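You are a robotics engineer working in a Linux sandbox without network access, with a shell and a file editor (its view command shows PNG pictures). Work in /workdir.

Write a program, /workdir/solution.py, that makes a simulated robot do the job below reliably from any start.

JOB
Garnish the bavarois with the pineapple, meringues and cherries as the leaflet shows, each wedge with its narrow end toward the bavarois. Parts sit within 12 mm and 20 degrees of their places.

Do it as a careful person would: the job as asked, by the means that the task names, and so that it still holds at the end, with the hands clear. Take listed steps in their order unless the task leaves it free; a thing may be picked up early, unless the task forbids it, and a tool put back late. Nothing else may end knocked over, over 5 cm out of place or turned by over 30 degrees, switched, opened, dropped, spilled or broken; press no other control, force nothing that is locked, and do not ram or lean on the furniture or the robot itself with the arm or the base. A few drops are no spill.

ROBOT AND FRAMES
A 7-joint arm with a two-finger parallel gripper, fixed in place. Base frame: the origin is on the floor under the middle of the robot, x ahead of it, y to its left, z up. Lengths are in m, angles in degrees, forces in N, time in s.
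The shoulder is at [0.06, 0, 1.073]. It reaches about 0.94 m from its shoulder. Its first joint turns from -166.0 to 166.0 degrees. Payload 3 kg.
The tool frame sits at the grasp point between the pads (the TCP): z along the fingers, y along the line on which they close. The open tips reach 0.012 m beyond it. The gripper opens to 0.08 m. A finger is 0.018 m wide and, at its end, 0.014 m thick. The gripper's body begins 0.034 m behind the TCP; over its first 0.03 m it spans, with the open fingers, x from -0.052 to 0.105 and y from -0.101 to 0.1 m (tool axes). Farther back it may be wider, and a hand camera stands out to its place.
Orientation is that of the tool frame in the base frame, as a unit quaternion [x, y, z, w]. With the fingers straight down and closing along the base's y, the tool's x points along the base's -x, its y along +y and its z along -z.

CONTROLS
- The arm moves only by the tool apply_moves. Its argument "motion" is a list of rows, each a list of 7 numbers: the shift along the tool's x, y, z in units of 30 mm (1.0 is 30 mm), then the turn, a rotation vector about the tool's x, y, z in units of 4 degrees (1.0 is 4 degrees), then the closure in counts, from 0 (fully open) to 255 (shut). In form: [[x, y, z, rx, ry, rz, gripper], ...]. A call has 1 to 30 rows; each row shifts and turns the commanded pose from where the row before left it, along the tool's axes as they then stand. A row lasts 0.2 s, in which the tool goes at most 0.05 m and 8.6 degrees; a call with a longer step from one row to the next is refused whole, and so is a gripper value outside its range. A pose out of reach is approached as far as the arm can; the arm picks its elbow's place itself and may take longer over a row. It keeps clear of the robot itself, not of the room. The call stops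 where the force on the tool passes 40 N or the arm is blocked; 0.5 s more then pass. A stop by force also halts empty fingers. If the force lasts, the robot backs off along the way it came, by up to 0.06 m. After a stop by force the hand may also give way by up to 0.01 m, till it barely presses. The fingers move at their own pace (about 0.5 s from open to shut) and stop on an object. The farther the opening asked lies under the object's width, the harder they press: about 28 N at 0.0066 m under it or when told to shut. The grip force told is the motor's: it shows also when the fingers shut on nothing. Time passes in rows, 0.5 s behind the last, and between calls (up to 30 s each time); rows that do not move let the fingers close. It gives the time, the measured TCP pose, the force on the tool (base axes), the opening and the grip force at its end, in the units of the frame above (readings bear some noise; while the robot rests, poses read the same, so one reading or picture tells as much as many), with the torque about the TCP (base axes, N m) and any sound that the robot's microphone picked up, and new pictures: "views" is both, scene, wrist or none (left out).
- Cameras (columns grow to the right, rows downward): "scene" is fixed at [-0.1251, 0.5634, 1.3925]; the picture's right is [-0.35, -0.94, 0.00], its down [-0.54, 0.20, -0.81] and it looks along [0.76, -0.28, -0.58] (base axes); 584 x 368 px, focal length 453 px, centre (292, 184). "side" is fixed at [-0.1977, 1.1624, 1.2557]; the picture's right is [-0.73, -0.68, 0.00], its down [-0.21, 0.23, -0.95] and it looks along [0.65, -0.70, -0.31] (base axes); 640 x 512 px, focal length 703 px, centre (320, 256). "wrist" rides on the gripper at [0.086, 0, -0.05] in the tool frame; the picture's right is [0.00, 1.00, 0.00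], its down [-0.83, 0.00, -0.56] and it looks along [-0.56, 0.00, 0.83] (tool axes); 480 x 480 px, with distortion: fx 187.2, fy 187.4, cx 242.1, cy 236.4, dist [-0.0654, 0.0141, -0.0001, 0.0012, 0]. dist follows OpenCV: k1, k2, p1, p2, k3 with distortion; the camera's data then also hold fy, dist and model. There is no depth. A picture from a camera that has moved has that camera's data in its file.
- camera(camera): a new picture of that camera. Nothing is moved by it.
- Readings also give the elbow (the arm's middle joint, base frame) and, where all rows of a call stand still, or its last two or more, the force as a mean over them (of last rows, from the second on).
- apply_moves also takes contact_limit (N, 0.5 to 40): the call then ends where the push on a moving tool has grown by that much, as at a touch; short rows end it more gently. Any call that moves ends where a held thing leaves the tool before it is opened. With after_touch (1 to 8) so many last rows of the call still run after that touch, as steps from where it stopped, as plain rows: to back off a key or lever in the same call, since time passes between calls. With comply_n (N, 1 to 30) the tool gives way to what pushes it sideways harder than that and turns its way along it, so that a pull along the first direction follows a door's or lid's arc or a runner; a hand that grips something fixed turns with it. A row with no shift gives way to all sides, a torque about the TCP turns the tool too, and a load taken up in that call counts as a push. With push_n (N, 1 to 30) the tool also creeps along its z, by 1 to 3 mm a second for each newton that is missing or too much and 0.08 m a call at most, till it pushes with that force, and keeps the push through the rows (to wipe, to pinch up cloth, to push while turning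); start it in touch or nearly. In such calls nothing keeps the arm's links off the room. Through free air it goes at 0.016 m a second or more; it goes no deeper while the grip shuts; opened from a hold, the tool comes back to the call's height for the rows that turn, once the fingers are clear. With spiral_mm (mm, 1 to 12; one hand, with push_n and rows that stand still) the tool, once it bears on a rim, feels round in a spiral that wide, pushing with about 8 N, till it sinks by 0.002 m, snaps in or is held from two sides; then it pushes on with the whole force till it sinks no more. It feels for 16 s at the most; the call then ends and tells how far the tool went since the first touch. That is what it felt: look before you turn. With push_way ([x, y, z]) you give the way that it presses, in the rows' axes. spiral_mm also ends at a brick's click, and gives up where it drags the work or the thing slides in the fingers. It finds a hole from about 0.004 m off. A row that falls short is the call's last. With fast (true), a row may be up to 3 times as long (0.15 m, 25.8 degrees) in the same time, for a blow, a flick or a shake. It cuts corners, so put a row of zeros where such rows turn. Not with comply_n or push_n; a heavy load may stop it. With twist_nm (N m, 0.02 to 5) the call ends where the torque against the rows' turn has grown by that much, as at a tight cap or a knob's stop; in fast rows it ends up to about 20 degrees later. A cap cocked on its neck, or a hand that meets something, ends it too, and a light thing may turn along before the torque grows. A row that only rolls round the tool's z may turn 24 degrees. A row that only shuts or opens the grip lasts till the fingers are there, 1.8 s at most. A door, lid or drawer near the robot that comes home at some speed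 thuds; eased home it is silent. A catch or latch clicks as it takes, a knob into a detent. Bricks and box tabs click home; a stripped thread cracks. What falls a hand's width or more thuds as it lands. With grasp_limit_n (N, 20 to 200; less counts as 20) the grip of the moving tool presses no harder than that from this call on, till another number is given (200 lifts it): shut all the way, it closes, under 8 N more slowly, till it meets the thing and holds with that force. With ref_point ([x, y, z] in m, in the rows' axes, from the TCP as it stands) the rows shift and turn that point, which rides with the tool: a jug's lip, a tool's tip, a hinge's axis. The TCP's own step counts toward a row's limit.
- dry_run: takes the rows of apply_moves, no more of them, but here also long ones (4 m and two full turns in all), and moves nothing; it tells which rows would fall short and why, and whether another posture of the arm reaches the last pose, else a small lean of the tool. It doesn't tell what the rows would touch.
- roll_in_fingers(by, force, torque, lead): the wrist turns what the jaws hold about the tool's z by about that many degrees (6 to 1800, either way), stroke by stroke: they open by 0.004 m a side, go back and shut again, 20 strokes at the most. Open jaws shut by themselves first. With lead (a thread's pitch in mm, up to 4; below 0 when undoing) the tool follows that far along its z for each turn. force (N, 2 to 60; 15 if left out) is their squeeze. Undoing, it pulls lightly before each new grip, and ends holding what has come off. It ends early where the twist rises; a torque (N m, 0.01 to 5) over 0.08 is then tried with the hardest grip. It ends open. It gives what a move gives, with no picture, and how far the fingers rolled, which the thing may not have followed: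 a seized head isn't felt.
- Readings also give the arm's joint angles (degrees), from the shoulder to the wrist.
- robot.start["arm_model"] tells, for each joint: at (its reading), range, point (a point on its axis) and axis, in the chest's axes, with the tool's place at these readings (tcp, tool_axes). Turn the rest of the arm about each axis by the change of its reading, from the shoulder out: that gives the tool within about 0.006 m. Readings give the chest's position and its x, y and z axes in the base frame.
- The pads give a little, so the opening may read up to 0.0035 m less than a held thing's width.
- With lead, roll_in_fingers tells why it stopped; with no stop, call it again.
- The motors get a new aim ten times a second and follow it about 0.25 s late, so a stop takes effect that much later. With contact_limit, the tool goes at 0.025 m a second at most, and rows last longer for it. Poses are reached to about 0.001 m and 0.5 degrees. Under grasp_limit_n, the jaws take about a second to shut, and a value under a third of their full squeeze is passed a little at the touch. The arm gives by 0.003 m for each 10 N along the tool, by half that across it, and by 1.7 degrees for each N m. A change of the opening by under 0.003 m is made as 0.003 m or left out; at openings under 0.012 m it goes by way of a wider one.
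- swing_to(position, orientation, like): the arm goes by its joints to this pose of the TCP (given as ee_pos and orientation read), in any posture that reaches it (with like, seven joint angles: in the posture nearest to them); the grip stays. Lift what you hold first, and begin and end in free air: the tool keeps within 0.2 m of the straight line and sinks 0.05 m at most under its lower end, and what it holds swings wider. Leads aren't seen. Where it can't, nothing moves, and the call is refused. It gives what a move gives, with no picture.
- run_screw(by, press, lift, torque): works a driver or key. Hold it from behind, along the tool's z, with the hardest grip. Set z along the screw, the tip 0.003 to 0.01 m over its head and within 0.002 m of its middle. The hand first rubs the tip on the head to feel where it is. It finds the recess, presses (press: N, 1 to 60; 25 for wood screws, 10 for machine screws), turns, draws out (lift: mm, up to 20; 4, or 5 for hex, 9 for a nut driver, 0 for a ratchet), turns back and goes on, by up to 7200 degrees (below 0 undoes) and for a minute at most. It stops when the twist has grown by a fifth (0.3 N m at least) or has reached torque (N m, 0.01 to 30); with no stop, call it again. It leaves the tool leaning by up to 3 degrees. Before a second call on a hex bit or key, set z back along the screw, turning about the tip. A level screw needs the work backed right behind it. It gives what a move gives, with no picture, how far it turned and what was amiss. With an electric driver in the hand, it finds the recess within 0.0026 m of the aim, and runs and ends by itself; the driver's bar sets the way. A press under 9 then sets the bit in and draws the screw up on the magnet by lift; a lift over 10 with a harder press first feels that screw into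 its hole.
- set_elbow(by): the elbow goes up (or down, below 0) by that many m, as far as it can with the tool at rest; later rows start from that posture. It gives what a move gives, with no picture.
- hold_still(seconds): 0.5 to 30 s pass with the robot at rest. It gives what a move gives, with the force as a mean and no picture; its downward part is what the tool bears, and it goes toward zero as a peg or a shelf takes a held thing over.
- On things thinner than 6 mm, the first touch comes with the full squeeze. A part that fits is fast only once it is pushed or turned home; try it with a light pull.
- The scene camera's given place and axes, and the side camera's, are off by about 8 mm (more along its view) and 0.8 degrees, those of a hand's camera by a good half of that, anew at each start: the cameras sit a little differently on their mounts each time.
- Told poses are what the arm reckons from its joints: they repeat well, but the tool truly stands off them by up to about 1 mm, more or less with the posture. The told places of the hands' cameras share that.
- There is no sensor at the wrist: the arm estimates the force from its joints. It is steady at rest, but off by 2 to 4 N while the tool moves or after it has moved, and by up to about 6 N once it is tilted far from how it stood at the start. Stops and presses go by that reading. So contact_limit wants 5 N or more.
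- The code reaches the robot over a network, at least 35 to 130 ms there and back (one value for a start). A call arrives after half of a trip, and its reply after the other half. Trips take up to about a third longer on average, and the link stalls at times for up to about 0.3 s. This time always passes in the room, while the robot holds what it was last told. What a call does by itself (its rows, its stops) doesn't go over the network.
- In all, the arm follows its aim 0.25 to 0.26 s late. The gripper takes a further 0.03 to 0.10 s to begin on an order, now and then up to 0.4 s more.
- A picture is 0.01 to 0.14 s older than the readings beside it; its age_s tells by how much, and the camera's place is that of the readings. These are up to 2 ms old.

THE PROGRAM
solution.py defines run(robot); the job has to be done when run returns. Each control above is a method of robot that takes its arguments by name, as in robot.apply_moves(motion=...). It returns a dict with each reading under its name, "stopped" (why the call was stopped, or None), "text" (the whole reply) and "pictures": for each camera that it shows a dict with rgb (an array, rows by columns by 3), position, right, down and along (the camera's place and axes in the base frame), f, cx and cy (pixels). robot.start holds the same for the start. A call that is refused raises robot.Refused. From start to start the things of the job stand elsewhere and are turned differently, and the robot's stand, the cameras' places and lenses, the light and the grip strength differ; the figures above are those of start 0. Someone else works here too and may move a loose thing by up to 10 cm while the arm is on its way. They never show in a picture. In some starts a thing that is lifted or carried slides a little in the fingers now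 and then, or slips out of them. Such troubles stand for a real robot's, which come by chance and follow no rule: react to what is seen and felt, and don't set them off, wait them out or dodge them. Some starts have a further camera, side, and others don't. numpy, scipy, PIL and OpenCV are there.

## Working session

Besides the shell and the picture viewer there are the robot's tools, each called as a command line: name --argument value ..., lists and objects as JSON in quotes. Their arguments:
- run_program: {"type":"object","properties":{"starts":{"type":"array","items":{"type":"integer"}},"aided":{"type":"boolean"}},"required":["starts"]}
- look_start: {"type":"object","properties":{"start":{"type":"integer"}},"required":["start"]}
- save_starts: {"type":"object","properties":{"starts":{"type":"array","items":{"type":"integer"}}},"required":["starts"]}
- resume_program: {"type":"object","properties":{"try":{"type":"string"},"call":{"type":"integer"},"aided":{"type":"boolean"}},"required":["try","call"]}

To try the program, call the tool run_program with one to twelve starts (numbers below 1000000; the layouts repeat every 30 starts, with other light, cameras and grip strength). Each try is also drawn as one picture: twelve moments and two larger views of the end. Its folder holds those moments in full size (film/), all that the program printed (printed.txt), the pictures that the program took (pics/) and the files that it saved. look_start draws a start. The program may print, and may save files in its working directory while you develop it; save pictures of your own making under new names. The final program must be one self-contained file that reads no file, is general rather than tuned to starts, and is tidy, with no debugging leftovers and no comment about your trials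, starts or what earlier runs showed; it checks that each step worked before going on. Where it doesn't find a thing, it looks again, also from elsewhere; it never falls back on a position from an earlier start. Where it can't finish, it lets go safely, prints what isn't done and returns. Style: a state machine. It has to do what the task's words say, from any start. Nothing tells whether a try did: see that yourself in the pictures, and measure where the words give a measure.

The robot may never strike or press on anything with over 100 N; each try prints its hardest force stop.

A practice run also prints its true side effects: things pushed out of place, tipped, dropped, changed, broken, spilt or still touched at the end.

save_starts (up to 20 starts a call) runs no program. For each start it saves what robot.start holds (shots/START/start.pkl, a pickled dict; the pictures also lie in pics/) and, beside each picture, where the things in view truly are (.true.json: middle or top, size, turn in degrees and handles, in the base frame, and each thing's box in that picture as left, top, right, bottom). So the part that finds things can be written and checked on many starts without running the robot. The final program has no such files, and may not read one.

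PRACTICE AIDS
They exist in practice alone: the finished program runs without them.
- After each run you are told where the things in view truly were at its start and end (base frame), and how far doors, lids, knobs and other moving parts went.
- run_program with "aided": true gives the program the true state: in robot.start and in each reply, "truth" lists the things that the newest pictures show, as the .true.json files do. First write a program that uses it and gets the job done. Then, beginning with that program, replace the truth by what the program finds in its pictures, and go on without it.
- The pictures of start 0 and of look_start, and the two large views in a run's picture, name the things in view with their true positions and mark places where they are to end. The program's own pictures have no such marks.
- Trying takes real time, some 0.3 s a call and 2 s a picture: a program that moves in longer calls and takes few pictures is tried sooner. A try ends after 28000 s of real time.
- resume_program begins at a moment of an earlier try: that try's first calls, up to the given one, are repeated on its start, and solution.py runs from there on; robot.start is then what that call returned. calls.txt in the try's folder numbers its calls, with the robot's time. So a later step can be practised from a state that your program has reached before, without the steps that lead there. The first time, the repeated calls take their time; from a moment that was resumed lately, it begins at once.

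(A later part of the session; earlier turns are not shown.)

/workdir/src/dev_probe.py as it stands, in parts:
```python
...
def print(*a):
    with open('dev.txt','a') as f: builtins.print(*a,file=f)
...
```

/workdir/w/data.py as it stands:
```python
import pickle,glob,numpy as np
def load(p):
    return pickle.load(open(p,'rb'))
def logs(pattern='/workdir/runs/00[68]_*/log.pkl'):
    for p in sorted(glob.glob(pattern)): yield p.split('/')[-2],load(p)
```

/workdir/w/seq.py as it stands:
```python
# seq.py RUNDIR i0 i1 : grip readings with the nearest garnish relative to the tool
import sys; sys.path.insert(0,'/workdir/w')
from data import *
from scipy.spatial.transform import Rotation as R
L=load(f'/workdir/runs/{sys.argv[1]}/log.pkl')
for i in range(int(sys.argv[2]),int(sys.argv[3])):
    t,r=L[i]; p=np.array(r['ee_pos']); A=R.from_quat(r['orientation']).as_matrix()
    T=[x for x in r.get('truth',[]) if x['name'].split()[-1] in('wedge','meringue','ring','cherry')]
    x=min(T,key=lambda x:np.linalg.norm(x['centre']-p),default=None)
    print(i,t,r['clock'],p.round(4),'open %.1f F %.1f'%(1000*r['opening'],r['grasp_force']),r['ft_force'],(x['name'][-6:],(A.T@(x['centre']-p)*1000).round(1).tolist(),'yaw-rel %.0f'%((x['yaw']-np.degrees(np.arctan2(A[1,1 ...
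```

```bash
cd /workdir && python3 w/seq.py 036_start7 386 404; echo ------; python3 w/seq.py 036_start7 321 366 | cut -c1-160
```

```text
386 near 1005.3 [-0.034   0.5227  0.7928] open 41.8 F 0.1 [1.4, 2.8, -0.5] ('ringue', [-9.7, 0.5, 34.6], 'yaw-rel 7', 0)  
387 near 1005.3 [-0.034   0.5227  0.7928] open 41.8 F 0.1 [1.4, 2.8, -0.5] ('ringue', [-9.7, 0.5, 34.6], 'yaw-rel 7', 0)  
388 grasp 1008.1 [-0.034   0.5229  0.7618] open 41.8 F 0.1 [1.2, 1.8, -1.4] ('ringue', [1.2, 0.6, 5.5], 'yaw-rel 7', 0)  
389 grasp 1009.1 [-0.034   0.5229  0.7619] open 32.5 F 0.0 [1.4, 1.7, -1.4] ('ringue', [1.1, 0.6, 5.6], 'yaw-rel 7', 0)  
390 grasp 1010.0 [-0.034   0.5229  0.7619] open 27.6 F 0.0 [1.3, 1.8, -1.4] ('ringue', [1.1, 0.6, 5.6], 'yaw-rel 7', 0)  
391 grasp 1011.0 [-0.034   0.5229  0.7619] open 32.5 F 0.1 [1.2, 2.0, -1.6] ('ringue', [1.1, 0.6, 5.6], 'yaw-rel 7', 0)  
392 grasp 1011.8 [-0.034   0.5229  0.7619] open 27.6 F 0.1 [1.4, 1.9, -1.5] ('ringue', [1.1, 0.6, 5.6], 'yaw-rel 7', 0)  
393 grasp 1012.8 [-0.034   0.5229  0.7619] open 32.5 F 0.0 [1.3, 1.9, -1.3] ('ringue', [1.1, 0.6, 5.6], 'yaw-rel 7', 0)  
394 grasp 1013.7 [-0.034   0.5229  0.7619] open 27.6 F 0.1 [1.4, 1.8, -1.6] ('ringue', [1.1, 0.6, 5.6], 'yaw-rel 7', 0)  
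395 grasp 1014.5 [-0.034   0.5229  0.7619] open 31.6 F 0.1 [1.3, 1.9, -1.5] ('ringue', [1.1, 0.6, 5.6], 'yaw-rel 7', 0)  
396 grasp 1015.3 [-0.034   0.5229  0.7619] open 27.0 F 0.6 [1.2, 1.9, -1.4] ('ringue', [1.5, 0.6, 4.7], 'yaw-rel 7', 0)  
397 grasp 1016.1 [-0.034   0.5229  0.7619] open 32.2 F 0.0 [1.5, 1.8, -1.2] ('ringue', [1.1, 0.6, 5.6], 'yaw-rel 7', 0)  
398 grasp 1021.6 [-0.034   0.5229  0.7619] open 27.3 F 0.5 [1.2, 1.9, -1.5] ('ringue', [1.5, 0.6, 4.7], 'yaw-rel 7', 0)  
399 grasp 1022.4 [-0.034   0.5229  0.7619] open 32.2 F 0.1 [1.5, 1.9, -1.4] ('ringue', [1.1, 0.6, 5.6], 'yaw-rel 7', 0)  
400 grasp 1023.2 [-0.034   0.5229  0.7619] open 23.2 F 13.8 [1.3, 2.0, -1.7] ('ringue', [1.5, 0.6, 4.7], 'yaw-rel 7', 0)  
401 grasp 1024.2 [-0.0342  0.5228  0.7681] open 27.0 F 0.0 [1.5, 1.7, -1.4] ('ringue', [-1.0, 0.4, 11.5], 'yaw-rel 7', 0)  
402 recover 1025.3 [-0.0342  0.5226  0.7629] open 27.0 F 0.2 [1.4, 1.3, 0.3] ('ringue', [0.6, 0.3, 6.5], 'yaw-rel 7', 0)  
403 recover 1026.3 [-0.0343  0.5226  0.7629] open 41.8 F 0.1 [1.6, 1.3, 0.4] ('ringue', [0.7, 0.2, 6.5], 'yaw-rel 7', 0)  
------
321 grasp 908.5 [-0.0374  0.5025  0.761 ] open 41.8 F 0.0 [0.4, 2.7, -0.1] ('ringue', [1.7, 1.4, 4.9], 'yaw-rel 23', 0)  
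322 grasp 909.5 [-0.0375  0.5025  0.761 ] open 32.9 F 0.1 [0.3, 2.6, 0.0] ('ringue', [1.7, 1.3, 4.9], 'yaw-rel 23', 0)  
323 grasp 910.4 [-0.0375  0.5025  0.761 ] open 27.9 F 0.0 [0.4, 2.5, -0.3] ('ringue', [1.4, -0.0, 4.8], 'yaw-rel 22', 0)  
324 grasp 911.4 [-0.0375  0.5025  0.761 ] open 32.9 F 0.1 [0.3, 2.5, -0.1] ('ringue', [1.4, -0.0, 4.8], 'yaw-rel 22', 0)  
325 grasp 912.4 [-0.0375  0.5025  0.761 ] open 27.9 F 0.0 [0.4, 2.6, -0.1] ('ringue', [1.4, -0.0, 4.8], 'yaw-rel 22', 0)  
326 grasp 913.2 [-0.0375  0.5025  0.761 ] open 31.9 F 0.0 [0.4, 2.6, -0.1] ('ringue', [1.4, -0.0, 4.8], 'yaw-rel 22', 0)  
327 grasp 914.1 [-0.0375  0.5025  0.761 ] open 27.0 F 0.6 [0.4, 2.4, -0.2] ('ringue', [1.4, -0.0, 4.8], 'yaw-rel 22', 0)  
328 grasp 915.1 [-0.0375  0.5025  0.761 ] open 32.2 F 0.1 [0.3, 2.5, -0.2] ('ringue', [1.4, -0.0, 4.8], 'yaw-rel 22', 0)  
329 grasp 915.9 [-0.0375  0.5025  0.761 ] open 27.3 F 0.1 [0.6, 2.5, -0.4] ('ringue', [1.4, -0.0, 4.8], 'yaw-rel 22', 0)  
330 grasp 916.9 [-0.0375  0.5025  0.761 ] open 32.2 F 0.1 [0.6, 2.5, 0.0] ('ringue', [1.4, -0.0, 4.8], 'yaw-rel 22', 0)  
331 grasp 922.5 [-0.0375  0.5025  0.761 ] open 27.3 F 0.0 [0.3, 2.3, -0.1] ('ringue', [1.4, -0.0, 4.8], 'yaw-rel 22', 0)  
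332 grasp 923.4 [-0.0375  0.5025  0.761 ] open 32.2 F 0.0 [0.6, 2.5, 0.0] ('ringue', [1.4, -0.0, 4.8], 'yaw-rel 22', 0)  
333 grasp 924.4 [-0.0375  0.5025  0.761 ] open 26.7 F 1.0 [0.7, 2.6, -0.1] ('ringue', [1.4, -0.0, 4.8], 'yaw-rel 22', 0)  
334 grasp 925.4 [-0.0375  0.5025  0.761 ] open 31.9 F 0.1 [0.4, 2.7, 0.0] ('ringue', [1.4, -0.0, 4.8], 'yaw-rel 22', 0)  
335 grasp 931.0 [-0.0375  0.5025  0.761 ] open 27.0 F 0.4 [0.3, 2.6, -0.1] ('ringue', [1.4, -0.0, 4.8], 'yaw-rel 22', 0)  
336 grasp 932.0 [-0.0375  0.5025  0.761 ] open 32.2 F 0.1 [0.3, 2.6, -0.1] ('ringue', [1.4, -0.0, 4.8], 'yaw-rel 22', 0)  
337 grasp 933.7 [-0.0375  0.5025  0.7611] open 26.4 F 0.1 [0.5, 2.8, -0.1] ('ringue', [1.3, -0.0, 4.9], 'yaw-rel 22', 0)  
338 grasp 934.6 [-0.0375  0.5025  0.7611] open 31.6 F 0.1 [0.4, 2.7, -0.2] ('ringue', [1.3, -0.0, 4.9], 'yaw-rel 22', 0)  
339 grasp 935.6 [-0.0375  0.5025  0.7611] open 26.4 F 0.1 [0.6, 2.6, -0.1] ('ringue', [1.3, -0.0, 4.9], 'yaw-rel 22', 0)  
340 grasp 936.5 [-0.0375  0.5025  0.7611] open 31.6 F 0.0 [0.6, 2.6, -0.3] ('ringue', [1.3, -0.0, 4.9], 'yaw-rel 22', 0)  
341 grasp 937.5 [-0.0375  0.5025  0.7611] open 25.4 F 0.0 [0.6, 2.7, -0.2] ('ringue', [1.3, -0.0, 4.9], 'yaw-rel 22', 0)  
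342 grasp 938.5 [-0.0375  0.5025  0.7611] open 30.4 F 0.0 [0.6, 2.4, -0.3] ('ringue', [1.3, -0.0, 4.9], 'yaw-rel 22', 0)  
343 grasp 939.4 [-0.0375  0.5025  0.7611] open 25.4 F 0.0 [0.5, 2.7, -0.3] ('ringue', [1.3, -0.0, 4.9], 'yaw-rel 22', 0)  
344 grasp 940.2 [-0.0375  0.5025  0.7611] open 30.4 F 0.0 [0.7, 2.7, -0.1] ('ringue', [1.3, -0.0, 4.9], 'yaw-rel 22', 0)  
345 grasp 941.0 [-0.0375  0.5025  0.7611] open 25.4 F 0.1 [0.5, 2.8, -0.4] ('ringue', [1.3, -0.0, 4.9], 'yaw-rel 22', 0)  
346 grasp 941.9 [-0.0375  0.5025  0.7611] open 30.4 F 0.0 [0.3, 2.5, -0.1] ('ringue', [1.3, -0.0, 4.9], 'yaw-rel 22', 0)  
347 grasp 942.7 [-0.0375  0.5025  0.7611] open 25.4 F 0.0 [0.5, 2.7, -0.3] ('ringue', [1.3, -0.0, 4.9], 'yaw-rel 22', 0)  
348 grasp 943.5 [-0.0375  0.5025  0.7611] open 29.5 F 0.0 [0.5, 2.8, -0.2] ('ringue', [1.3, -0.0, 4.9], 'yaw-rel 22', 0)  
349 grasp 944.5 [-0.0375  0.5025  0.7611] open 24.5 F 0.5 [0.5, 2.8, -0.1] ('ringue', [1.3, -0.0, 4.9], 'yaw-rel 22', 0)  
350 grasp 945.4 [-0.0375  0.5025  0.7611] open 29.5 F 0.1 [0.5, 2.5, -0.2] ('ringue', [1.3, -0.0, 4.9], 'yaw-rel 22', 0)  
351 grasp 946.2 [-0.0375  0.5025  0.7611] open 24.5 F 0.1 [0.5, 2.6, -0.3] ('ringue', [1.3, -0.0, 4.9], 'yaw-rel 22', 0)  
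352 grasp 947.2 [-0.0375  0.5025  0.7611] open 29.5 F 0.0 [0.5, 2.6, -0.1] ('ringue', [1.3, -0.0, 4.9], 'yaw-rel 22', 0)  
353 grasp 948.2 [-0.0375  0.5025  0.7611] open 24.5 F 0.0 [0.6, 2.7, -0.4] ('ringue', [1.3, -0.0, 4.9], 'yaw-rel 22', 0)  
354 grasp 949.1 [-0.0375  0.5025  0.7611] open 29.5 F 0.1 [0.5, 2.6, -0.2] ('ringue', [1.3, -0.0, 4.9], 'yaw-rel 22', 0)  
355 grasp 950.2 [-0.0375  0.5025  0.7611] open 24.5 F 0.0 [0.4, 2.6, -0.2] ('ringue', [1.3, -0.0, 4.9], 'yaw-rel 22', 0)  
356 grasp 951.1 [-0.0375  0.5025  0.7611] open 28.5 F 0.1 [0.5, 2.7, 0.0] ('ringue', [1.3, -0.0, 4.9], 'yaw-rel 22', 0)  
357 grasp 952.1 [-0.0375  0.5025  0.7611] open 24.2 F 2.0 [0.5, 2.8, -0.1] ('ringue', [1.3, -0.0, 4.9], 'yaw-rel 22', 0)  
358 grasp 953.1 [-0.0374  0.5028  0.7665] open 24.2 F 1.7 [-0.7, 1.5, -0.6] ('ringue', [1.7, 0.2, 4.4], 'yaw-rel 22', 0)  
359 grasp 954.3 [-0.0379  0.502   0.7853] open 24.2 F 1.2 [1.8, 1.5, 0.0] ('ringue', [2.2, -0.1, 4.3], 'yaw-rel 22', 0)  
360 carry 957.2 [0.1956 0.6403 0.7898] open 24.2 F 1.3 [0.4, 1.5, -0.4] ('ringue', [1.8, -0.1, 4.7], 'yaw-rel 22', 0)  
361 place 959.2 [0.196  0.6398 0.7659] open 24.2 F 1.3 [0.0, 0.0, -0.8] ('ringue', [1.9, 0.5, 4.8], 'yaw-rel 22', 0)  
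362 place 960.2 [0.196  0.6399 0.766 ] open 42.2 F 0.1 [-0.1, 0.1, -0.7] ('ringue', [1.5, 0.6, 5.9], 'yaw-rel 22', 0)  
363 place 961.6 [0.1958 0.6396 0.8059] open 42.2 F 0.1 [1.1, -0.7, -0.2] ('ringue', [-12.2, 0.3, 43.3], 'yaw-rel 22', 0)  
364 check 963.6 [0.22   0.6219 0.943 ] open 42.2 F 0.1 [1.6, 0.4, -0.2] ('ringue', [-71.7, 7.6, 169.2], 'yaw-rel 26', 0)  
365 check 963.6 [0.22   0.6219 0.943 ] open 42.2 F 0.1 [1.6, 0.4, -0.2] ('ringue', [-71.7, 7.6, 169.2], 'yaw-rel 26', 0)  
```

```bash
cd /workdir && cat w/merstat.py; cat > /tmp/x.py <<'E'
import sys; sys.path.insert(0,'/workdir/w')
from data import *
L=load('/workdir/runs/036_start7/log.pkl')
for i in (335,337,398,400):
    print(i, [l for l in L[i][1]['text'].split('\n') if not l.startswith(('joint','elbow','chest','orient','torque'))])
E
python3 /tmp/x.py; grep -n "" runs/036_start7/calls.txt | sed -n '520,530p' | cut -c1-200; wc -l runs/036_start7/calls.txt
```

```text
import glob,re,sys
rows=[]
for d in sorted(sum((glob.glob(f'/workdir/runs/{p}*') for p in sys.argv[1].split(',')),[])):
    try: T=open(d+'/dev.txt').read().split('\n')
    except: continue
    kind=None;g=None
    for l in T:
        m=re.search(r'choose  > approach (\w+)',l)
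        if m: kind=m[1]
        if kind!='meringue': continue
        m=re.search(r'grasp   > (\w+) +open (\S+)/(\S+)',l)
        if m:
            g=(float(m[2]),float(m[3]))
            if m[1]!='carry': rows.append((*g,-1,d[-11:]))
        if 'DROP' in l: g=None
        m=re.search(r'carry   > (\w+) +open (\S+)/(\S+) rel \[(.*?)\]',l)
        if m and g: rows.append((*g,float(m[3]),d[-11:] if max(abs(float(x)) for x in m[4].split())>12 else ''))
rows.sort()
print(len(rows)); print(' | '.join('%.1f %.1f>%.1f%s'%r for r in rows))
335 ['clock: 931.0', 'ee_pos: [-0.0375, 0.5025, 0.761]', 'ft_force: [0.3, 2.6, -0.1]', 'mean force: [0.47, 2.58, -0.16]', 'opening: 0.027', 'grasp_force: 0.4']
337 ['clock: 933.7', 'ee_pos: [-0.0375, 0.5025, 0.7611]', 'ft_force: [0.5, 2.8, -0.1]', 'mean force: [0.46, 2.63, -0.1]', 'opening: 0.0264', 'grasp_force: 0.1']
398 ['clock: 1021.6', 'ee_pos: [-0.034, 0.5229, 0.7619]', 'ft_force: [1.2, 1.9, -1.5]', 'mean force: [1.32, 1.86, -1.51]', 'opening: 0.0273', 'grasp_force: 0.5']
400 ['clock: 1023.2', 'ee_pos: [-0.034, 0.5229, 0.7619]', 'ft_force: [1.3, 2.0, -1.7]', 'mean force: [1.32, 1.88, -1.54]', 'opening: 0.0232', 'grasp_force: 13.8']
520:520 941.0 s apply_moves
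521:521 941.9 s apply_moves
522:522 942.7 s apply_moves
523:523 943.5 s apply_moves
524:524 944.5 s apply_moves
525:525 945.4 s apply_moves
526:526 946.2 s apply_moves
527:527 947.2 s apply_moves
528:528 948.2 s apply_moves
529:529 949.1 s apply_moves
530:530 950.2 s apply_moves
731 runs/036_start7/calls.txt
```

```bash
cd /workdir && ls runs | wc -l; ls runs/*/log.pkl | wc -l; du -sh runs; cat > w/pinches.py <<'E'
# pinches.py RUNS : the closing steps of every meringue pinch (opening/force, * = long call)
import sys,glob,pickle,numpy as np
for d in sorted(sum((glob.glob(f'/workdir/runs/{p}*') for p in sys.argv[1].split(',')),[])):
    try: L=pickle.load(open(d+'/log.pkl','rb'))
    except Exception: continue
    seqs=[];cur=None
    for i,(t,r) in enumerate(L):
        if t=='grasp':
            if cur is None: cur=[i]; seqs.append(cur)
            else: cur.append((r['clock']-L[i-1][1]['clock'],1000*r['opening'],r['grasp_force'],r['ee_pos'][2]-L[i-1][1]['ee_pos'][2]))
        else: cur=None
    for s in seqs:
        c=[x for x in s[1:] if abs(x[3])<0.002]
        if len(c)>=2:
            print(d[14:],s[0],' '.join('%s%.1f/%.1f'%('*' if dt>4 else '+' if dt>1.4 else '',o,f) for dt,o,f,_ in c[1::2]))
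E
python3 w/pinches.py 02,03 > /tmp/p.txt; wc -l /tmp/p.txt; grep -c '\*' /tmp/p.txt; grep '[*+]' /tmp/p.txt | cut -c1-200 | head -70
```

```text
128
59
5.0G	runs
185 /tmp/p.txt
67
027_start10 103 28.4/0.0 27.4/0.0 27.4/0.0 27.4/0.2 26.4/0.6 26.7/0.6 26.7/0.2 +26.7/0.1 26.4/1.9
027_start11 80 28.5/0.1 27.5/0.3 *27.5/0.2 27.0/2.2
027_start12 79 27.8/0.6 27.9/0.2 *27.9/0.1 27.5/1.9
027_start5 94 27.6/1.0 27.6/0.4 *28.0/0.1 27.3/2.0
027_start5 115 28.3/0.0 27.3/0.0 27.3/0.2 27.3/0.0 26.6/1.0 26.6/1.0 26.6/0.1 *26.6/0.1 26.2/2.5
027_start5 169 27.6/0.4 *28.0/0.3 27.3/1.6
027_start6 123 27.8/0.7 27.8/0.1 *27.8/0.1 27.6/1.5
027_start8 113 27.9/0.7 27.9/0.3 *28.1/0.1 27.5/2.0
027_start8 157 27.7/0.5 27.9/0.2 *27.9/0.5 *27.9/0.1 27.4/1.9
027_start9 81 27.9/0.2 *27.9/0.3 27.3/2.6
027_start9 100 28.3/0.0 27.3/0.1 27.3/0.1 27.3/0.0 26.6/0.3 *26.6/0.2 26.2/3.2
027_start9 152 27.9/0.0 *27.9/0.3 27.4/1.6
030_start13 116 28.1/0.6 28.1/0.6 28.1/0.1 *28.1/0.1 27.4/1.8
030_start17 91 27.8/1.0 27.8/0.4 *27.8/0.1 27.4/2.2
030_start17 164 28.2/0.0 27.4/0.3 27.4/0.1 *27.5/0.5 26.2/7.3
030_start18 82 27.8/0.0 27.8/0.0 27.8/0.0 27.1/0.7 *27.3/0.5 *27.4/0.6
030_start18 107 27.8/0.4 *27.9/0.3 27.4/1.9
030_start18 284 27.8/0.0 *27.8/0.1 27.4/1.7
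030_start7 89 28.2/0.1 27.6/0.7 *27.9/0.6 27.9/0.4 27.6/1.3
030_start7 134 27.9/0.1 27.9/0.1 27.3/0.9 *27.6/0.5 27.6/0.6
031_start15 93 28.3/0.0 27.3/0.0 27.3/0.0 27.3/0.0 26.8/0.5 26.8/0.6 *26.8/0.4 *27.0/0.5 27.0/0.4 27.0/0.0 26.5/2.5
031_start15 151 27.8/0.2 *28.1/0.2 27.6/2.9
031_start18 121 27.8/0.1 27.8/0.1 27.0/0.3 27.1/0.1 *27.1/0.2 26.7/1.8
031_start18 146 27.8/0.1 *27.8/0.0 27.4/1.6
031_start22 120 28.2/0.0 27.8/0.7 *27.8/0.4 28.2/0.1 27.5/1.6
031_start25 81 28.3/0.1 27.6/0.6 27.6/0.3 *27.8/0.0 27.4/1.6
031_start25 119 27.6/0.8 27.8/0.1 *27.8/0.3 26.5/6.3
031_start25 140 27.6/0.8 27.8/0.3 *27.8/0.3 27.6/1.8
031_start27 82 27.8/0.3 *27.8/0.0 26.4/7.3
031_start27 130 28.2/0.0 27.4/1.0 27.5/0.2 27.5/0.8 *27.7/0.4 27.7/0.1 27.2/2.1
031_start28 87 28.0/0.3 *28.0/0.1 27.4/1.8
031_start28 129 28.3/0.1 27.4/0.0 27.4/0.1 27.4/0.1 26.6/0.2 *26.6/0.3 26.3/2.3
031_start30 83 28.3/0.0 27.4/0.1 27.4/0.1 27.4/0.1 26.6/0.6 26.8/0.1 *26.8/0.3 26.4/1.2
031_start30 112 28.3/0.0 27.7/0.9 27.7/0.4 *27.9/0.0 27.6/1.5
031_start30 135 27.6/0.1 27.6/0.0 27.6/0.1 27.0/0.8 27.2/0.4 *27.4/0.4 27.4/0.1 27.0/1.3
031_start32 87 27.6/0.9 27.8/0.4 27.8/0.2 27.8/0.9 *28.1/0.1 27.4/1.9
031_start32 151 28.1/0.1 28.1/0.1 27.4/0.6 27.4/0.7 *27.6/0.7 *27.6/0.2 26.9/1.8
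031_start4 118 27.4/0.1 27.4/0.0 27.4/0.2 27.4/0.0 26.6/0.9 26.6/0.3 *26.6/0.1 26.3/2.5
032_start1 284 28.5/0.1 27.3/0.3 *27.6/0.3 27.0/1.7
032_start1 332 28.2/0.1 27.6/0.5 27.6/0.5 27.6/0.3 *27.6/0.1 27.3/1.4
032_start2 153 27.6/1.0 27.8/0.9 27.8/0.9 28.0/0.3 *28.0/0.2 27.6/2.1
032_start2 178 27.6/0.1 27.6/0.1 27.6/0.2 26.6/1.0 26.8/0.5 26.8/0.1 26.8/0.0 +26.8/0.0 26.2/2.0
032_start3 142 28.3/0.1 27.7/0.9 27.7/0.5 *27.7/0.3 27.4/1.4
032_start3 248 27.7/0.0 28.0/0.7 *28.0/0.1 27.4/1.6
032_start5 149 28.0/0.1 *28.0/0.2 27.3/2.1
032_start5 221 27.6/0.5 27.6/0.1 28.0/0.4 *28.0/0.3 27.3/2.3
032_start5 245 27.3/0.0 27.3/0.1 27.3/0.1 27.3/0.0 26.9/0.8 *26.9/0.6 *26.9/0.3 26.6/2.1
032_start6 140 28.3/0.1 27.6/0.3 27.6/0.5 *27.6/0.0 27.1/2.4
032_start6 299 27.6/0.2 27.6/0.2 *27.6/0.1 27.1/1.3
032_start8 130 27.9/0.8 27.9/0.2 *28.1/0.4 28.1/0.3 27.5/1.7
032_start8 154 27.7/0.9 27.9/0.3 *27.9/0.6 28.1/0.3 27.5/1.7
033_start0 83 28.5/0.0 27.6/0.9 *27.9/0.3 26.7/5.4
033_start11 60 28.2/0.1 27.4/0.4 27.4/0.3 27.4/0.1 +26.9/2.5
033_start11 82 27.8/0.1 27.8/0.1 27.0/0.7 27.2/0.2 *27.4/0.4 27.4/0.3 26.9/1.9
033_start11 108 27.8/0.4 27.8/0.8 27.8/0.0 *27.8/0.0 27.4/1.8
033_start19 112 28.1/0.0 28.1/0.1 27.3/0.1 *27.4/0.4 *27.4/0.2 26.9/1.9
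033_start2 90 27.8/0.0 *27.8/0.3 27.4/2.6
033_start2 109 27.6/0.2 27.6/0.2 *27.6/0.2 27.0/1.6
033_start2 129 28.0/0.2 28.0/0.0 27.2/1.0 27.2/0.4 27.4/0.4 27.4/0.6 *27.6/0.1 26.0/6.1
033_start7 91 27.6/0.1 *27.9/0.1 27.0/5.1
033_start7 109 27.9/0.0 *27.9/0.1 27.6/1.8
035_start0 254 *28.5/0.9 27.3/5.2
035_start0 271 28.2/0.0 27.6/0.7 *27.9/0.3 27.6/2.2
035_start0 342 27.6/0.2 *27.9/0.0 27.3/1.9
035_start0 446 27.6/0.1 27.6/0.1 27.6/0.1 27.0/0.7 27.0/0.4 *27.3/0.7 27.3/0.1 26.7/1.6
036_start7 208 28.5/0.1 27.9/0.8 *27.9/0.9 27.9/0.1 27.6/1.1
036_start7 321 27.9/0.0 27.9/0.0 27.0/0.6 27.3/0.1 *27.3/0.0 26.7/1.0 *27.0/0.4 +26.4/0.1 26.4/0.1 25.4/0.0 25.4/0.0 25.4/0.1 25.4/0.0 24.5/0.5 24.5/0.1 24.5/0.0 24.5/0.0 24.2/2.0
036_start7 370 *28.2/0.1 27.6/1.2
036_start7 388 27.6/0.0 27.6/0.1 27.6/0.1 27.0/0.6 *27.3/0.5 23.2/13.8
036_start7 436 28.5/0.1 27.6/0.3 *27.6/0.2 27.3/1.9
```

```bash
cd /workdir && grep -v '[*+]' /tmp/p.txt | cut -d' ' -f3- | awk '{printf "%s | ", $0} END {print ""}' | cut -c1-6000; cat src/dev_probe5.py | head -40
```

```text
28.1/0.0 28.1/0.1 27.4/1.8 | 28.4/0.1 27.4/0.5 27.7/0.9 27.7/0.1 27.7/0.2 27.1/1.5 | 28.1/0.1 27.7/2.0 | 28.2/0.0 28.2/0.1 27.0/0.1 27.0/0.1 27.0/0.1 26.6/1.5 | 27.5/0.0 27.5/0.0 27.5/0.1 27.5/0.0 26.6/0.3 26.7/0.1 26.2/2.0 | 28.3/0.1 27.4/0.2 27.4/0.1 27.4/0.1 26.6/1.1 | 27.5/0.2 27.5/0.2 27.5/0.0 26.7/0.6 26.8/0.1 26.9/0.1 26.4/1.8 | 27.4/0.1 27.4/0.0 27.4/0.1 27.4/0.1 26.6/0.2 26.7/0.3 26.3/2.4 | 28.3/0.1 27.3/0.1 27.3/0.1 27.3/0.1 26.7/1.2 | 28.3/0.2 27.3/0.0 27.3/0.0 27.3/0.1 26.6/1.4 | 27.6/0.1 27.6/0.1 27.6/0.1 26.7/0.1 26.7/0.1 26.7/0.2 26.2/1.2 | 28.3/0.1 27.6/1.8 | 27.6/0.0 27.6/0.1 27.6/0.0 26.7/0.5 26.9/0.3 26.9/0.0 26.9/0.1 26.5/1.8 | 28.1/0.2 28.1/0.0 27.5/1.1 | 27.7/0.7 27.9/0.5 27.9/0.4 28.1/0.0 27.5/2.3 | 28.1/0.1 27.4/1.0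 27.7/0.6 27.7/0.5 | 28.1/0.1 28.1/0.2 27.1/0.4 27.4/0.3 26.7/1.6 | 27.7/1.0 27.7/0.0 28.1/0.2 27.4/2.7 | 28.4/0.0 27.4/0.0 27.4/0.1 27.4/0.1 26.7/1.2 | 28.1/0.1 28.1/0.1 27.1/0.5 27.1/0.3 27.1/0.1 27.1/0.0 26.7/1.2 | 27.7/0.1 27.7/0.2 27.7/0.1 27.3/1.3 | 28.3/0.2 27.3/0.0 27.3/0.1 27.3/0.0 26.6/1.3 | 27.6/0.1 27.6/0.0 27.6/0.0 27.1/0.4 26.3/4.2 | 28.1/0.1 27.4/1.9 | 28.3/0.1 27.4/0.3 27.4/0.3 27.6/0.0 26.9/1.6 | 27.9/0.2 27.9/0.0 27.2/1.0 27.4/1.0 27.4/0.6 | 27.4/0.1 27.4/0.1 27.4/0.0 27.4/0.1 26.8/1.5 | 27.4/0.1 27.4/0.0 27.4/0.0 27.4/0.0 26.6/1.4 | 27.7/0.0 27.7/0.0 27.7/0.0 26.6/0.0 26.6/0.1 26.6/0.2 26.2/2.3 | 28.3/0.0 27.4/0.0 27.4/0.1 27.4/0.0 26.8/1.5 | 28.1/0.0 27.6/1.1 | 27.6/0.1 27.6/0.1 27.6/0.1 27.2/1.3 | 28.2/0.0 27.3/0.0 27.3/0.2 27.3/0.1 26.8/1.3 | 27.8/0.1 27.8/0.0 26.8/0.1 26.8/0.0 26.8/0.1 26.8/0.0 26.4/1.2 | 27.7/0.1 27.7/0.1 27.7/0.1 27.1/1.1 | 27.9/0.0 27.9/0.0 26.9/0.0 26.9/0.1 26.9/0.0 26.5/1.9 | 28.3/0.0 27.3/0.1 27.3/0.1 27.3/0.0 26.9/1.1 | 27.9/0.3 27.9/0.1 27.3/1.9 | 27.6/0.0 27.6/0.1 27.6/0.2 27.0/1.6 | 27.6/0.1 27.6/0.1 27.6/0.1 27.0/1.3 | 28.2/0.0 27.6/0.6 27.9/0.0 27.0/5.4 | 27.6/0.0 27.6/0.1 27.6/0.1 27.6/0.0 26.8/1.8 | 27.8/0.9 27.8/0.6 27.8/0.5 27.8/0.0 28.1/0.2 27.6/1.7 | 28.1/0.0 27.3/0.2 27.4/0.3 26.4/4.7 | 28.3/0.1 27.8/0.2 26.8/5.3 | 27.5/0.3 27.5/0.1 27.5/0.1 26.6/0.6 26.6/0.1 26.6/0.0 26.6/0.1 26.2/1.7 | 28.5/0.1 27.5/0.1 27.5/0.0 27.5/0.2 26.9/1.3 | 27.8/0.1 27.8/0.1 27.2/1.3 | 28.0/0.1 28.0/0.0 27.3/1.6 | 27.3/0.0 27.3/0.2 27.3/0.1 27.3/0.1 26.6/1.3 | 27.6/0.1 27.6/0.0 27.6/0.1 26.6/0.1 26.6/0.1 26.6/0.1 26.2/2.0 | 28.3/0.3 27.3/0.1 27.3/0.1 27.3/0.0 26.6/1.3 | 28.3/0.0 27.6/1.1 | 27.6/1.2 | 28.1/0.1 27.7/1.2 | 27.7/0.0 27.7/0.1 27.7/0.1 27.0/1.3 | 28.1/0.0 28.1/0.0 27.0/0.3 27.0/0.1 27.0/0.0 26.6/1.5 | 27.7/0.1 27.7/0.0 27.7/0.1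 27.0/1.5 | 28.5/0.1 27.4/0.1 27.4/0.0 27.4/0.0 26.6/0.5 26.6/0.1 26.6/0.2 26.2/2.1 | 28.2/0.1 27.4/1.2 | 27.7/0.5 27.7/0.4 27.7/0.2 27.7/0.2 27.4/1.9 | 28.3/0.0 27.7/1.2 | 28.1/0.1 28.1/0.0 27.4/1.1 | 28.3/0.1 27.4/0.1 27.4/0.0 27.4/0.0 26.8/2.0 | 27.8/0.0 27.8/0.1 27.8/0.0 27.0/1.4 | 28.1/0.1 28.1/0.0 27.4/1.6 | 27.9/0.1 27.9/0.0 27.0/0.2 27.0/0.2 27.0/0.0 26.8/2.2 | 27.6/1.1 | 27.6/0.0 27.6/0.1 27.6/0.1 27.1/2.4 | 27.7/0.5 27.7/0.7 28.0/0.6 28.0/0.5 28.0/0.5 28.0/0.0 28.0/0.0 27.4/1.7 | 28.3/0.0 27.4/0.9 27.7/0.4 27.7/0.3 27.7/0.0 27.2/2.2 | 28.3/0.1 27.2/0.1 27.2/0.0 27.2/0.0 26.6/1.9 | 28.2/0.0 27.6/0.9 27.6/0.6 27.9/0.1 27.3/2.3 | 27.9/0.0 27.9/0.1 27.0/0.0 27.0/0.0 27.0/0.1 26.4/1.5 | 28.2/0.1 27.3/0.1 27.3/0.1 27.3/0.1 26.7/1.7 | 28.2/0.1 27.6/1.7 | 27.8/0.8 27.8/0.3 27.8/0.1 27.4/1.8 | 28.4/0.0 27.8/2.0 | 27.7/0.1 27.7/0.1 27.7/0.0 26.9/0.1 26.9/0.1 26.9/0.1 26.3/2.2 | 28.3/0.1 27.4/0.0 27.4/0.1 27.4/0.0 26.6/0.8 26.6/0.5 26.6/0.1 26.6/0.0 26.3/2.5 | 28.3/0.1 27.4/0.1 27.4/0.1 27.4/0.0 26.6/0.5 26.6/1.2 | 29.1/4.2 | 28.0/1.3 | 28.3/0.1 27.3/0.1 27.3/0.0 27.3/0.1 26.6/0.8 26.6/0.2 26.6/0.0 26.2/2.1 | 28.3/0.1 27.3/0.0 27.3/0.0 27.3/0.0 26.6/1.7 | 27.8/0.1 27.8/0.1 26.9/0.0 26.9/0.2 26.9/0.1 26.2/1.1 | 28.3/0.0 27.6/1.4 | 28.2/0.0 27.4/1.2 | 27.4/0.0 27.4/0.0 27.4/0.1 27.4/0.2 26.7/1.3 | 27.9/0.0 27.9/0.1 27.9/0.0 27.0/1.2 | 28.2/0.0 27.6/1.6 | 28.3/0.0 27.4/0.1 27.4/0.1 27.4/0.1 26.7/1.9 | 27.9/0.1 27.9/0.1 26.9/0.1 26.9/0.1 26.9/0.0 26.4/1.3 | 28.4/0.1 27.4/0.1 27.4/0.0 27.4/0.1 26.9/1.6 | 27.6/0.0 27.6/0.1 27.6/0.1 26.8/1.4 | 24.2/14.0 | 28.2/0.0 28.2/0.1 27.6/1.5 | 27.9/0.1 27.9/0.1 27.3/0.9 27.3/0.0 27.6/0.0 27.0/1.8 | 27.9/0.1 27.9/0.4 27.9/0.0 27.6/1.7 | 27.6/0.1 27.3/5.2 | 28.2/0.1 27.3/0.2 27.3/0.0 27.3/0.1 26.7/1.4 | 27.9/0.0 27.9/0.1 27.0/0.0 27.0/0.2 27.0/0.0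 26.7/1.7 | 27.9/1.2 | 28.2/0.3 28.2/0.1 27.6/0.9 27.6/0.6 27.9/0.8 27.9/0.1 27.3/1.1 | 28.5/0.0 27.3/0.0 27.3/0.1 27.3/0.1 27.0/2.1 | 27.9/0.1 27.3/5.4 | 28.2/0.1 27.6/0.9 27.9/0.3 27.6/1.4 | 28.2/0.7 28.5/0.4 27.3/4.3 | 28.2/0.0 27.6/0.7 27.6/0.4 27.9/0.0 27.3/1.7 | 28.2/1.2 | 28.2/0.1 28.2/0.1 27.0/0.0 27.0/0.1 27.0/0.1 26.7/1.1 | 27.9/0.9 28.2/0.8 28.2/0.0 27.9/1.4 | 28.2/0.5 28.2/0.3 27.9/1.8 | 27.9/0.1 27.9/0.2 27.0/0.2 27.0/0.0 27.0/0.1 26.4/1.1 | 28.2/0.1 27.3/0.1 27.3/0.0 27.3/0.0 26.7/0.7 26.7/0.7 26.7/0.1 26.7/0.0 26.4/1.5 | 


import pickle
_N={'pineapple wedge':WEDGE,'meringue':MERINGUE,'pineapple ring':RING,'cocktail cherry':CHERRY}
def run(robot):
    T0=robot.start['truth']
    def miss(l): return sum(min(np.linalg.norm(np.array(t['centre'])-c) for n,c,y in l['things']) for t in T0 if t['name'] in _N)
    lay=min(LAYOUTS.values(),key=miss)
    h=Hand(robot); W=World(plate=Site(np.array([*lay['plate'],0.0]),lay['yaw']),leaflet=Site(np.array([*lay['leaf'][:2],TABLE_Z]),lay['leaf'][2]))
    W.parts=[Part(_N[n],at_height(c,TRAY_Z),y) for n,c,y in lay['things']]
    rng=np.random.default_rng()
    out=open('dev.txt','w'); h.grip_limit=200
    h.grip(0.0); full=h.reading['grasp_force']
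    def truth(part,new=False):
        T=robot.camera(camera='wrist')['truth'] if new else h.reading['truth']
        c=[t for t in T if _N.get(t['name']) is part.kind]
        return min(c,key=lambda t:level_distance(np.array(t['centre']),part.pos))
    def cnt(o): return int(round(255*(1-o/80)))
    def go(o,n=1):
        c0=h.reading['clock']; h.closure=cnt(o); h.send([h.still_row()]*n)
        return '%.1f:%.1f/%.1f%s%s'%(o,1000*h.opening,h.reading['grasp_force'],'S' if h.reading['stopped'] else '','L' if h.reading['clock']-c0>2.5 else '')
    print('full',full,file=out)
    for n,part in enumerate([p for k in KINDS for p in W.parts if p.kind is k]):
        K=part.kind; G=K.tip_gaps[0]; O=open_width(K)
        ok=False
        for _ in range(3):
            c,p=min(((grasp_cost(W,grasp_pose(part,hd,l,G),K,part),grasp_pose(part,hd,l,G)) for hd in np.arange(0,360,10.) for l in (15,25,35)),key=first)
            if not np.isfinite(c): break
            h.ask_opening(O); h.move(route(W,h.pose,p.raised(0.035),O)); robot.hold_still(seconds=1.5)
            t=truth(part,True); moved=level_distance(np.array(t['centre']),part.pos)>0.003
            part.pos,part.yaw=at_height(t['centre'],TRAY_Z),t['yaw']
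            if not moved: ok=True; break
        if not ok: continue
        h.move([p],0.005)
        BODY(h,p,go,n,lambda:truth(part),out,K)
        h.grip(O); h.move([h.pose.raised(0.035)],0.02)
```

```bash
cd /workdir && grep -n '!' runs/035_start0/dev.txt | grep -v 'changed by as much' | cut -c1-330; grep -v '!' runs/035_start0/dev.txt | sed -n '20,130p' | cut -c1-150
```

```text
190:   ! search 1466.9 [0.6637, 0.3018, 0.8321] [-0.6, -1.2, -0.4] 0.0418 0.1 ['stopped in row 15: the force on the tool passed its limit at 40 N (the readings are from after the stop); the commanded pose is now the measured one']
  437   52 align   > grasp    err [1.1 0.5] y88 tilt90 n 4414
  443   54 grasp   > carry    open 24.8/15.8 rel [-7.8  0.1 12. ] tilt 91
  447   58 carry   > place    open 24.8/15.3 rel [-8.3  0.2 12. ] tilt 171
  451   59 place   > inspect  
  455   62 inspect > choose   placed [-5.8  7.2] y25 tilt180 n 4414
  455   65 choose  > approach wedge FALLEN 100 [0.452 0.441 0.744] -> [0.421 0.375 0.744] cost 2.28 lean 0 h 14.0 turn 51 53
  463   65 approach> choose   err [ 0.  -0.3] y171 tilt90 n 4414
  463   67 choose  > approach wedge [0.367 0.487 0.744] -> [0.693 0.319 0.748] cost 0.72 lean 15 h 15.9 turn -33 18
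  467   67 approach> align    err [ 0.9 -0.7] y-1 tilt180 n 4414
  469   69 align   > grasp    err [ 1.1 -0.9] y-1 tilt180 n 4414
  475   71 grasp   > carry    open 23.9/13.0 rel [-1.2 -0.1  7.8] tilt 180
  478   75 carry   > place    open 23.9/13.0 rel [-2.1  0.3  8. ] tilt 180
  483   76 place   > inspect  
  485   79 inspect > choose   placed [-0.9  0.2] y-0 tilt180 n 4414
  485   81 choose  > approach wedge [0.45  0.446 0.744] -> [0.554 0.318 0.748] cost 0.80 lean 35 h 17.0 turn -124 102
  491   81 approach> choose   err [ 1.7 -4.9] y-34 tilt90 n 4414
  491   83 choose  > approach wedge FALLEN -76 [0.452 0.44  0.744] -> [0.421 0.375 0.744] cost 2.67 lean -30/50 h 24.4 turn 55 21
  503   83 approach> align    err [ 1.3 -2.8] y-36 tilt90 n 4414
  505   86 align   > grasp    err [ 1.3 -2.8] y-36 tilt90 n 4414
  511   88 grasp   > carry    open 22.3/4.4 rel [5.  0.5 9.5] tilt 90
  516   92 carry   > place    open 22.3/4.0 rel [5.  0.7 9.7] tilt 10
  520   94 place   > inspect  
  524   97 inspect > choose   placed [-2.3 -5.1] y-114 n 4414
  524  100 choose  > approach wedge [0.837 0.034 0.744] -> [0.693 0.18  0.748] cost 0.82 lean -20 h 19.4 turn 49 119
  530  100 approach> align    err [1.3 0.7] y2 tilt180 n 4414
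  533  102 align   > grasp    err [1.3 0.7] y2 tilt180 n 4414
  538  104 grasp   > carry    open 23.9/11.0 rel [ 2.4  0.7 11.4] tilt 180
  542  108 carry   > place    open 23.9/11.5 rel [ 2.4  0.6 11.5] tilt 180
  546  109 place   > inspect  
  549  112 inspect > choose   placed [-0.2 -0.2] y1 tilt180 n 4414
  549  114 choose  > approach wedge [0.419 0.37  0.744] -> [0.555 0.18  0.748] cost 1.03 lean -20 h 19.4 turn 20 25
  554  114 approach> align    err [0.7 0.3] y-2 n 4414
  556  116 align   > grasp    err [0.7 0.3] y-2 n 4414
  562  118 grasp   > carry    open 24.2/12.5 rel [ 2.1  0.  11.7] tilt 0
  565  122 carry   > place    open 24.2/12.4 rel [ 1.7 -0.1 11.7] tilt 0
  569  123 place   > inspect  
  572  126 inspect > choose   placed [1.4 0.2] y-2 n 4414
  572  128 choose  > approach wedge [0.332 0.42  0.744] -> [0.554 0.318 0.748] cost 1.38 lean -20 h 19.4 turn 19 -77
  577  128 approach> align    err [1.1 0.1] y-2 tilt180 n 4414
  579  130 align   > grasp    err [1.1 0.1] y-2 tilt180 n 4414
  584  132 grasp   > carry    open 23.9/12.3 rel [ 2.4 -0.1 10.5] tilt 179
  590  136 carry   > place    open 23.9/12.9 rel [ 2.1 -0.8 10.9] tilt 179
  594  138 place   > inspect  
  600  141 inspect > choose   placed [ 0.7 -0.4] y-1 tilt180 n 4414
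  600  144 choose  > approach meringue FALLEN -131 [0.833 0.107 0.744] -> [0.437 0.406 0.744] cost 3.43 lean 0 h 15.0 turn 1 136
  608  144 approach> align    err [-3.5 -3. ] tilt119 n 4414
  610  146 align   > grasp    err [-3.2 -2.6] tilt119 n 4414
  627  148 grasp   > carry    open 26.7/1.3 rel [ 5.  -2.7  4.9] tilt 119
  633  163 carry   > place    open 26.7/1.0 rel [ 4.3 -3.3  4.5] tilt 119
  638  164 place   > inspect  
  641  167 inspect > choose   placed [3.5 3.9] tilt119 n 4414
  641  170 choose  > approach meringue FALLEN 34 [0.789 0.09  0.744] -> [0.798 0.057 0.744] cost 4.11 lean 12 h 16.6 turn 167 74
  649  170 approach> choose   err [3.6 3.1] tilt119 n 4414
  649  172 choose  > approach meringue FALLEN 60 [0.789 0.092 0.744] -> [0.815 0.003 0.744] cost 6.07 lean 35 h 19.5 turn -86 104
  662  172 approach> choose   err [4.4 3.8] tilt119 n 4314
  662  175 choose  > search   
  675  175 search  > choose    n 4414
  675  178 choose  > approach meringue [0.436 0.406 0.744] -> [0.623 0.347 0.748] cost 0.44 lean 20 h 17.4 turn 16 58
  697  178 approach> align    err [3.9 0.5] tilt119 n 4414
  701  180 align   > choose   err [3.9 0.5] tilt119 n 4414
  701  183 choose  > approach meringue FALLEN 54 [0.436 0.408 0.744] -> [0.381 0.396 0.744] cost 2.06 lean -30/50 h 19.4 turn 186 16
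  709  183 approach> choose   err [4.6 2.4] tilt119 n 4414
  709  185 choose  > approach meringue FALLEN 57 [0.435 0.4   0.744] -> [0.358 0.448 0.744] cost 2.50 lean 50/-30 h 19.1 turn 10 71
  720  185 approach> choose   err [6.2 9.5] tilt119 n 4414
  720  188 choose  > approach meringue FALLEN 54 [0.437 0.408 0.744] -> [0.381 0.396 0.744] cost 2.56 lean -30/50 h 19.4 turn 186 16
  731  188 approach> choose   err [4.3 2. ] tilt119 n 4414
  731  191 choose  > approach meringue FALLEN 54 [0.434 0.401 0.744] -> [0.358 0.448 0.744] cost 2.92 lean 0 h 15.0 turn 187 87
  736  191 approach> choose   err [6.6 9.1] tilt119 n 4414
  736  193 choose  > approach meringue [0.438 0.403 0.744] -> [0.623 0.347 0.748] cost 0.45 lean 20 h 17.4 turn 58 58
  748  193 approach> choose   err [2.9 7. ] tilt119 n 4414
  748  195 choose  > approach meringue FALLEN 40 [0.436 0.408 0.744] -> [0.381 0.396 0.744] cost 3.17 lean 0 h 15.0 turn -47 34
  756  195 approach> align    err [3.7 2.9] tilt119 n 4414
  759  197 align   > grasp    err [3.5 2.7] tilt119 n 4414
  766  199 grasp   > carry    open 27.9/1.3 rel [-2.4  3.9  4.9] tilt 121
  770  204 carry   > place    open 27.9/0.8 rel [-1.8  4.5  4.5] tilt 121
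  774  205 place   > inspect  
  776  208 inspect > choose   placed [-6.4  5.1] tilt131 n 4414
  776  210 choose  > approach meringue FALLEN 145 [0.378 0.397 0.744] -> [0.374 0.479 0.744] cost 1.95 lean 50/-30 h 19.1 turn 93 70
  782  210 approach> align    err [-2.3  3.6] tilt131 n 4414
  784  212 align   > grasp    err [-1.9  3.6] tilt131 n 4414
  803  214 grasp   > carry    open 27.3/1.4 rel [-8.3 -1.9  5.1] tilt 131
  806  231 carry   > place    open 27.3/1.4 rel [-8.1 -2.3  5.3] tilt 56
  811  232 place   > inspect  
  815  235 inspect > choose   placed [-5.8 26.2] tilt119 n 4414
  815  238 choose  > approach meringue [0.368 0.501 0.744] -> [0.623 0.347 0.748] cost 0.45 lean 20 h 17.4 turn 76 58
  824  238 approach> align    err [3.6 3.3] tilt119 n 4414
  828  240 align   > choose   err [3.6 3.3] tilt119 n 4414
  828  243 choose  > approach meringue FALLEN 95 [0.367 0.501 0.744] -> [0.358 0.448 0.744] cost 3.44 lean 15 h 16.9 turn -102 84
  836  243 approach> choose   err [1.  4.4] tilt119 n 4314
  836  245 choose  > search   
  847  245 search  > choose    n 4414
  847  248 choose  > approach meringue FALLEN 89 [0.368 0.5   0.744] -> [0.381 0.396 0.744] cost 3.45 lean 30 h 17.9 turn 31 38
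  860  248 approach> choose   err [0.2 5.2] tilt119 n 4414
  860  250 choose  > approach meringue [0.367 0.502 0.744] -> [0.623 0.347 0.748] cost 0.52 lean 20 h 17.4 turn 120 58
  871  250 approach> align    err [4.3 4. ] tilt119 n 4414
  873  252 align   > grasp    err [5.2 3.4] tilt119 n 4414
  886  254 grasp   > carry    open 27.3/4.7 rel [ 3.2 -3.2  8.3] tilt 119
  889  261 carry   > place    open 27.3/4.7 rel [ 3.4 -2.7  8.6] tilt 118
  894  262 place   > inspect  
  896  265 inspect > choose   placed [ 3.5 -4.3] tilt119 n 4414
  896  267 choose  > approach meringue [0.868 0.079 0.744] -> [0.624 0.151 0.748] cost 0.76 lean -25 h 17.7 turn 47 75
  905  267 approach> align    err [ 0.8 -1. ] n 4414
  907  269 align   > grasp    err [ 0.8 -1. ] n 4414
  924  271 grasp   > carry    open 27.6/2.3 rel [1.7 0.8 3.8] tilt 0
  927  282 carry   > place    open 27.6/1.9 rel [1.7 0.2 4.3] tilt 0
  931  283 place   > inspect  
  934  286 inspect > choose   placed [ 0.  -1.3] n 4414
  934  288 choose  > approach meringue FALLEN 71 [0.788 0.092 0.744] -> [0.892 0.035 0.744] cost 4.76 lean 35 h 18.0 turn 104 158
  940  288 approach> choose   err [5.2 4.1] tilt119 n 4414
  940  290 choose  > search   
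  967  290 search  > choose    n 4414
```

```bash
cd /workdir && sed -n '180,196p' runs/035_start0/dev.txt | cut -c1-200; cat > /tmp/x.py <<'E'
import sys; sys.path.insert(0,'/workdir/w')
from data import *
from scipy.spatial.transform import Rotation as R
L=load('/workdir/runs/035_start0/log.pkl')
k=[i for i,(t,r) in enumerate(L) if r.get('stopped') and '40 N' in r['stopped']][0]
for i in range(k-8,k+4):
    t,r=L[i]; A=R.from_quat(r['orientation']).as_matrix()
    print(i,t,r['clock'],r['ee_pos'],'z',A[:,2].round(2),'x',A[:,0].round(2),r['joint angles'],r['elbow'],'pic' if r.get('pictures') else '')
print([(t['name'],t['centre'],t['yaw']) for t in L[0][1]['truth'] if t['name'] not in('meringue','pineapple wedge','cocktail cherry')])
E
python3 /tmp/x.py
```

```text
 1358  436 place   > inspect  
 1362  439 inspect > choose   placed [ 1.2 -5.8] n 4414
 1362  442 choose  > approach meringue [0.375 0.473 0.744] -> [0.526 0.249 0.748] cost 0.51 lean 20 h 17.4 turn 18 151
 1369  442 approach> align    err [0.4 0. ] n 4414
 1371  444 align   > grasp    err [ 0.6 -0.3] n 4414
 1394  446 grasp   > carry    open 26.7/1.5 rel [-0.3 -0.1  5.2] tilt 0
 1398  465 carry   > place    open 26.7/1.4 rel [-0.3  0.   5.2] tilt 0
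 1403  466 place   > inspect  
 1405  469 inspect > choose   placed [-0.7 -0. ] n 4414
 1405  471 choose  > search   
   ! search 1466.9 [0.6637, 0.3018, 0.8321] [-0.6, -1.2, -0.4] 0.0418 0.1 ['stopped in row 15: the force on the tool passed its limit at 40 N (the readings are from after the stop); the commanded pose
 1575  471 search  > choose    n 4414
 1575  529 choose  > approach ring [0.447 0.524 0.744] -> [0.624 0.249 0.818] cost 0.19 lean 0 h 16.0 turn 21 21
 1588  529 approach> align    err [0.3 0. ] n 4414
 1590  531 align   > grasp    err [0.3 0.2] n 4414
 1595  533 grasp   > carry    open 49.3/12.4 rel [0.1 0.6 8.7] tilt 0
 1598  537 carry   > place    open 49.3/11.7 rel [0.7 0.6 9.4] tilt 0
479 search 1440.2 [0.3048, 0.4657, 0.833] z [ 0.23  0.12 -0.97] x [0.85 0.46 0.26] [53.2, 19.4, 6.0, 136.9, -42.0, 14.3, -109.8] [0.162, 0.1509, 1.344] 
480 search 1440.2 [0.3048, 0.4657, 0.833] z [ 0.23  0.12 -0.97] x [0.85 0.46 0.26] [53.2, 19.4, 6.0, 136.9, -42.0, 14.3, -109.8] [0.162, 0.1509, 1.344] pic
481 search 1444.3 [0.3117, 0.4472, 0.8341] z [ 0.23  0.12 -0.97] x [0.86 0.44 0.26] [52.3, 17.9, 5.0, 139.4, -42.9, 13.3, -109.1] [0.1619, 0.143, 1.3488] 
482 search 1444.3 [0.3117, 0.4472, 0.8341] z [ 0.23  0.12 -0.97] x [0.86 0.44 0.26] [52.3, 17.9, 5.0, 139.4, -42.9, 13.3, -109.1] [0.1619, 0.143, 1.3488] pic
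483 search 1452.5 [0.7751, 0.066, 0.8726] z [ 0.23 -0.12 -0.97] x [ 0.86 -0.44  0.26] [10.3, 38.2, -4.6, 97.2, -10.1, 32.8, -138.0] [0.317, 0.0399, 1.2709] 
484 search 1452.5 [0.7751, 0.066, 0.8726] z [ 0.23 -0.12 -0.97] x [ 0.86 -0.44  0.26] [10.3, 38.2, -4.6, 97.2, -10.1, 32.8, -138.0] [0.317, 0.0399, 1.2709] pic
485 search 1460.6 [0.3497, 0.4329, 0.8749] z [ 0.24  0.1  -0.97] x [0.89 0.36 0.26] [47.5, 12.2, 7.0, 139.9, -32.4, 17.6, -117.9] [0.152, 0.1151, 1.3641] 
486 search 1460.6 [0.3497, 0.4329, 0.8749] z [ 0.24  0.1  -0.97] x [0.89 0.36 0.26] [47.5, 12.2, 7.0, 139.9, -32.4, 17.6, -117.9] [0.152, 0.1151, 1.3641] pic
487 search 1466.9 [0.6637, 0.3018, 0.8321] z [ 0.25 -0.03 -0.97] x [ 0.96 -0.11  0.25] [26.7, 36.4, 0.1, 107.1, -19.8, 25.4, -129.6] [0.2871, 0.1139, 1.2778] 
488 search 1466.9 [0.6637, 0.3018, 0.8321] z [ 0.25 -0.03 -0.97] x [ 0.96 -0.11  0.25] [26.7, 36.4, 0.1, 107.1, -19.8, 25.4, -129.6] [0.2871, 0.1139, 1.2778] pic
489 search 1471.4 [0.5079, 0.3543, 0.8334] z [ 0.26  0.02 -0.97] x [0.96 0.08 0.26] [36.3, 23.9, 0.5, 129.5, -31.4, 15.8, -118.5] [0.2231, 0.121, 1.329] 
490 search 1471.4 [0.5079, 0.3543, 0.8334] z [ 0.26  0.02 -0.97] x [0.96 0.08 0.26] [36.3, 23.9, 0.5, 129.5, -31.4, 15.8, -118.5] [0.2231, 0.121, 1.329] pic
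[('pineapple ring', [0.448, 0.523, 0.751], -28.0), ('bavarois', [0.624, 0.249, 0.779], -45.0), ('baking tray', [0.413, 0.456, 0.746], -28.0), ('baking tray', [0.836, 0.03, 0.746], -35.0)]
```

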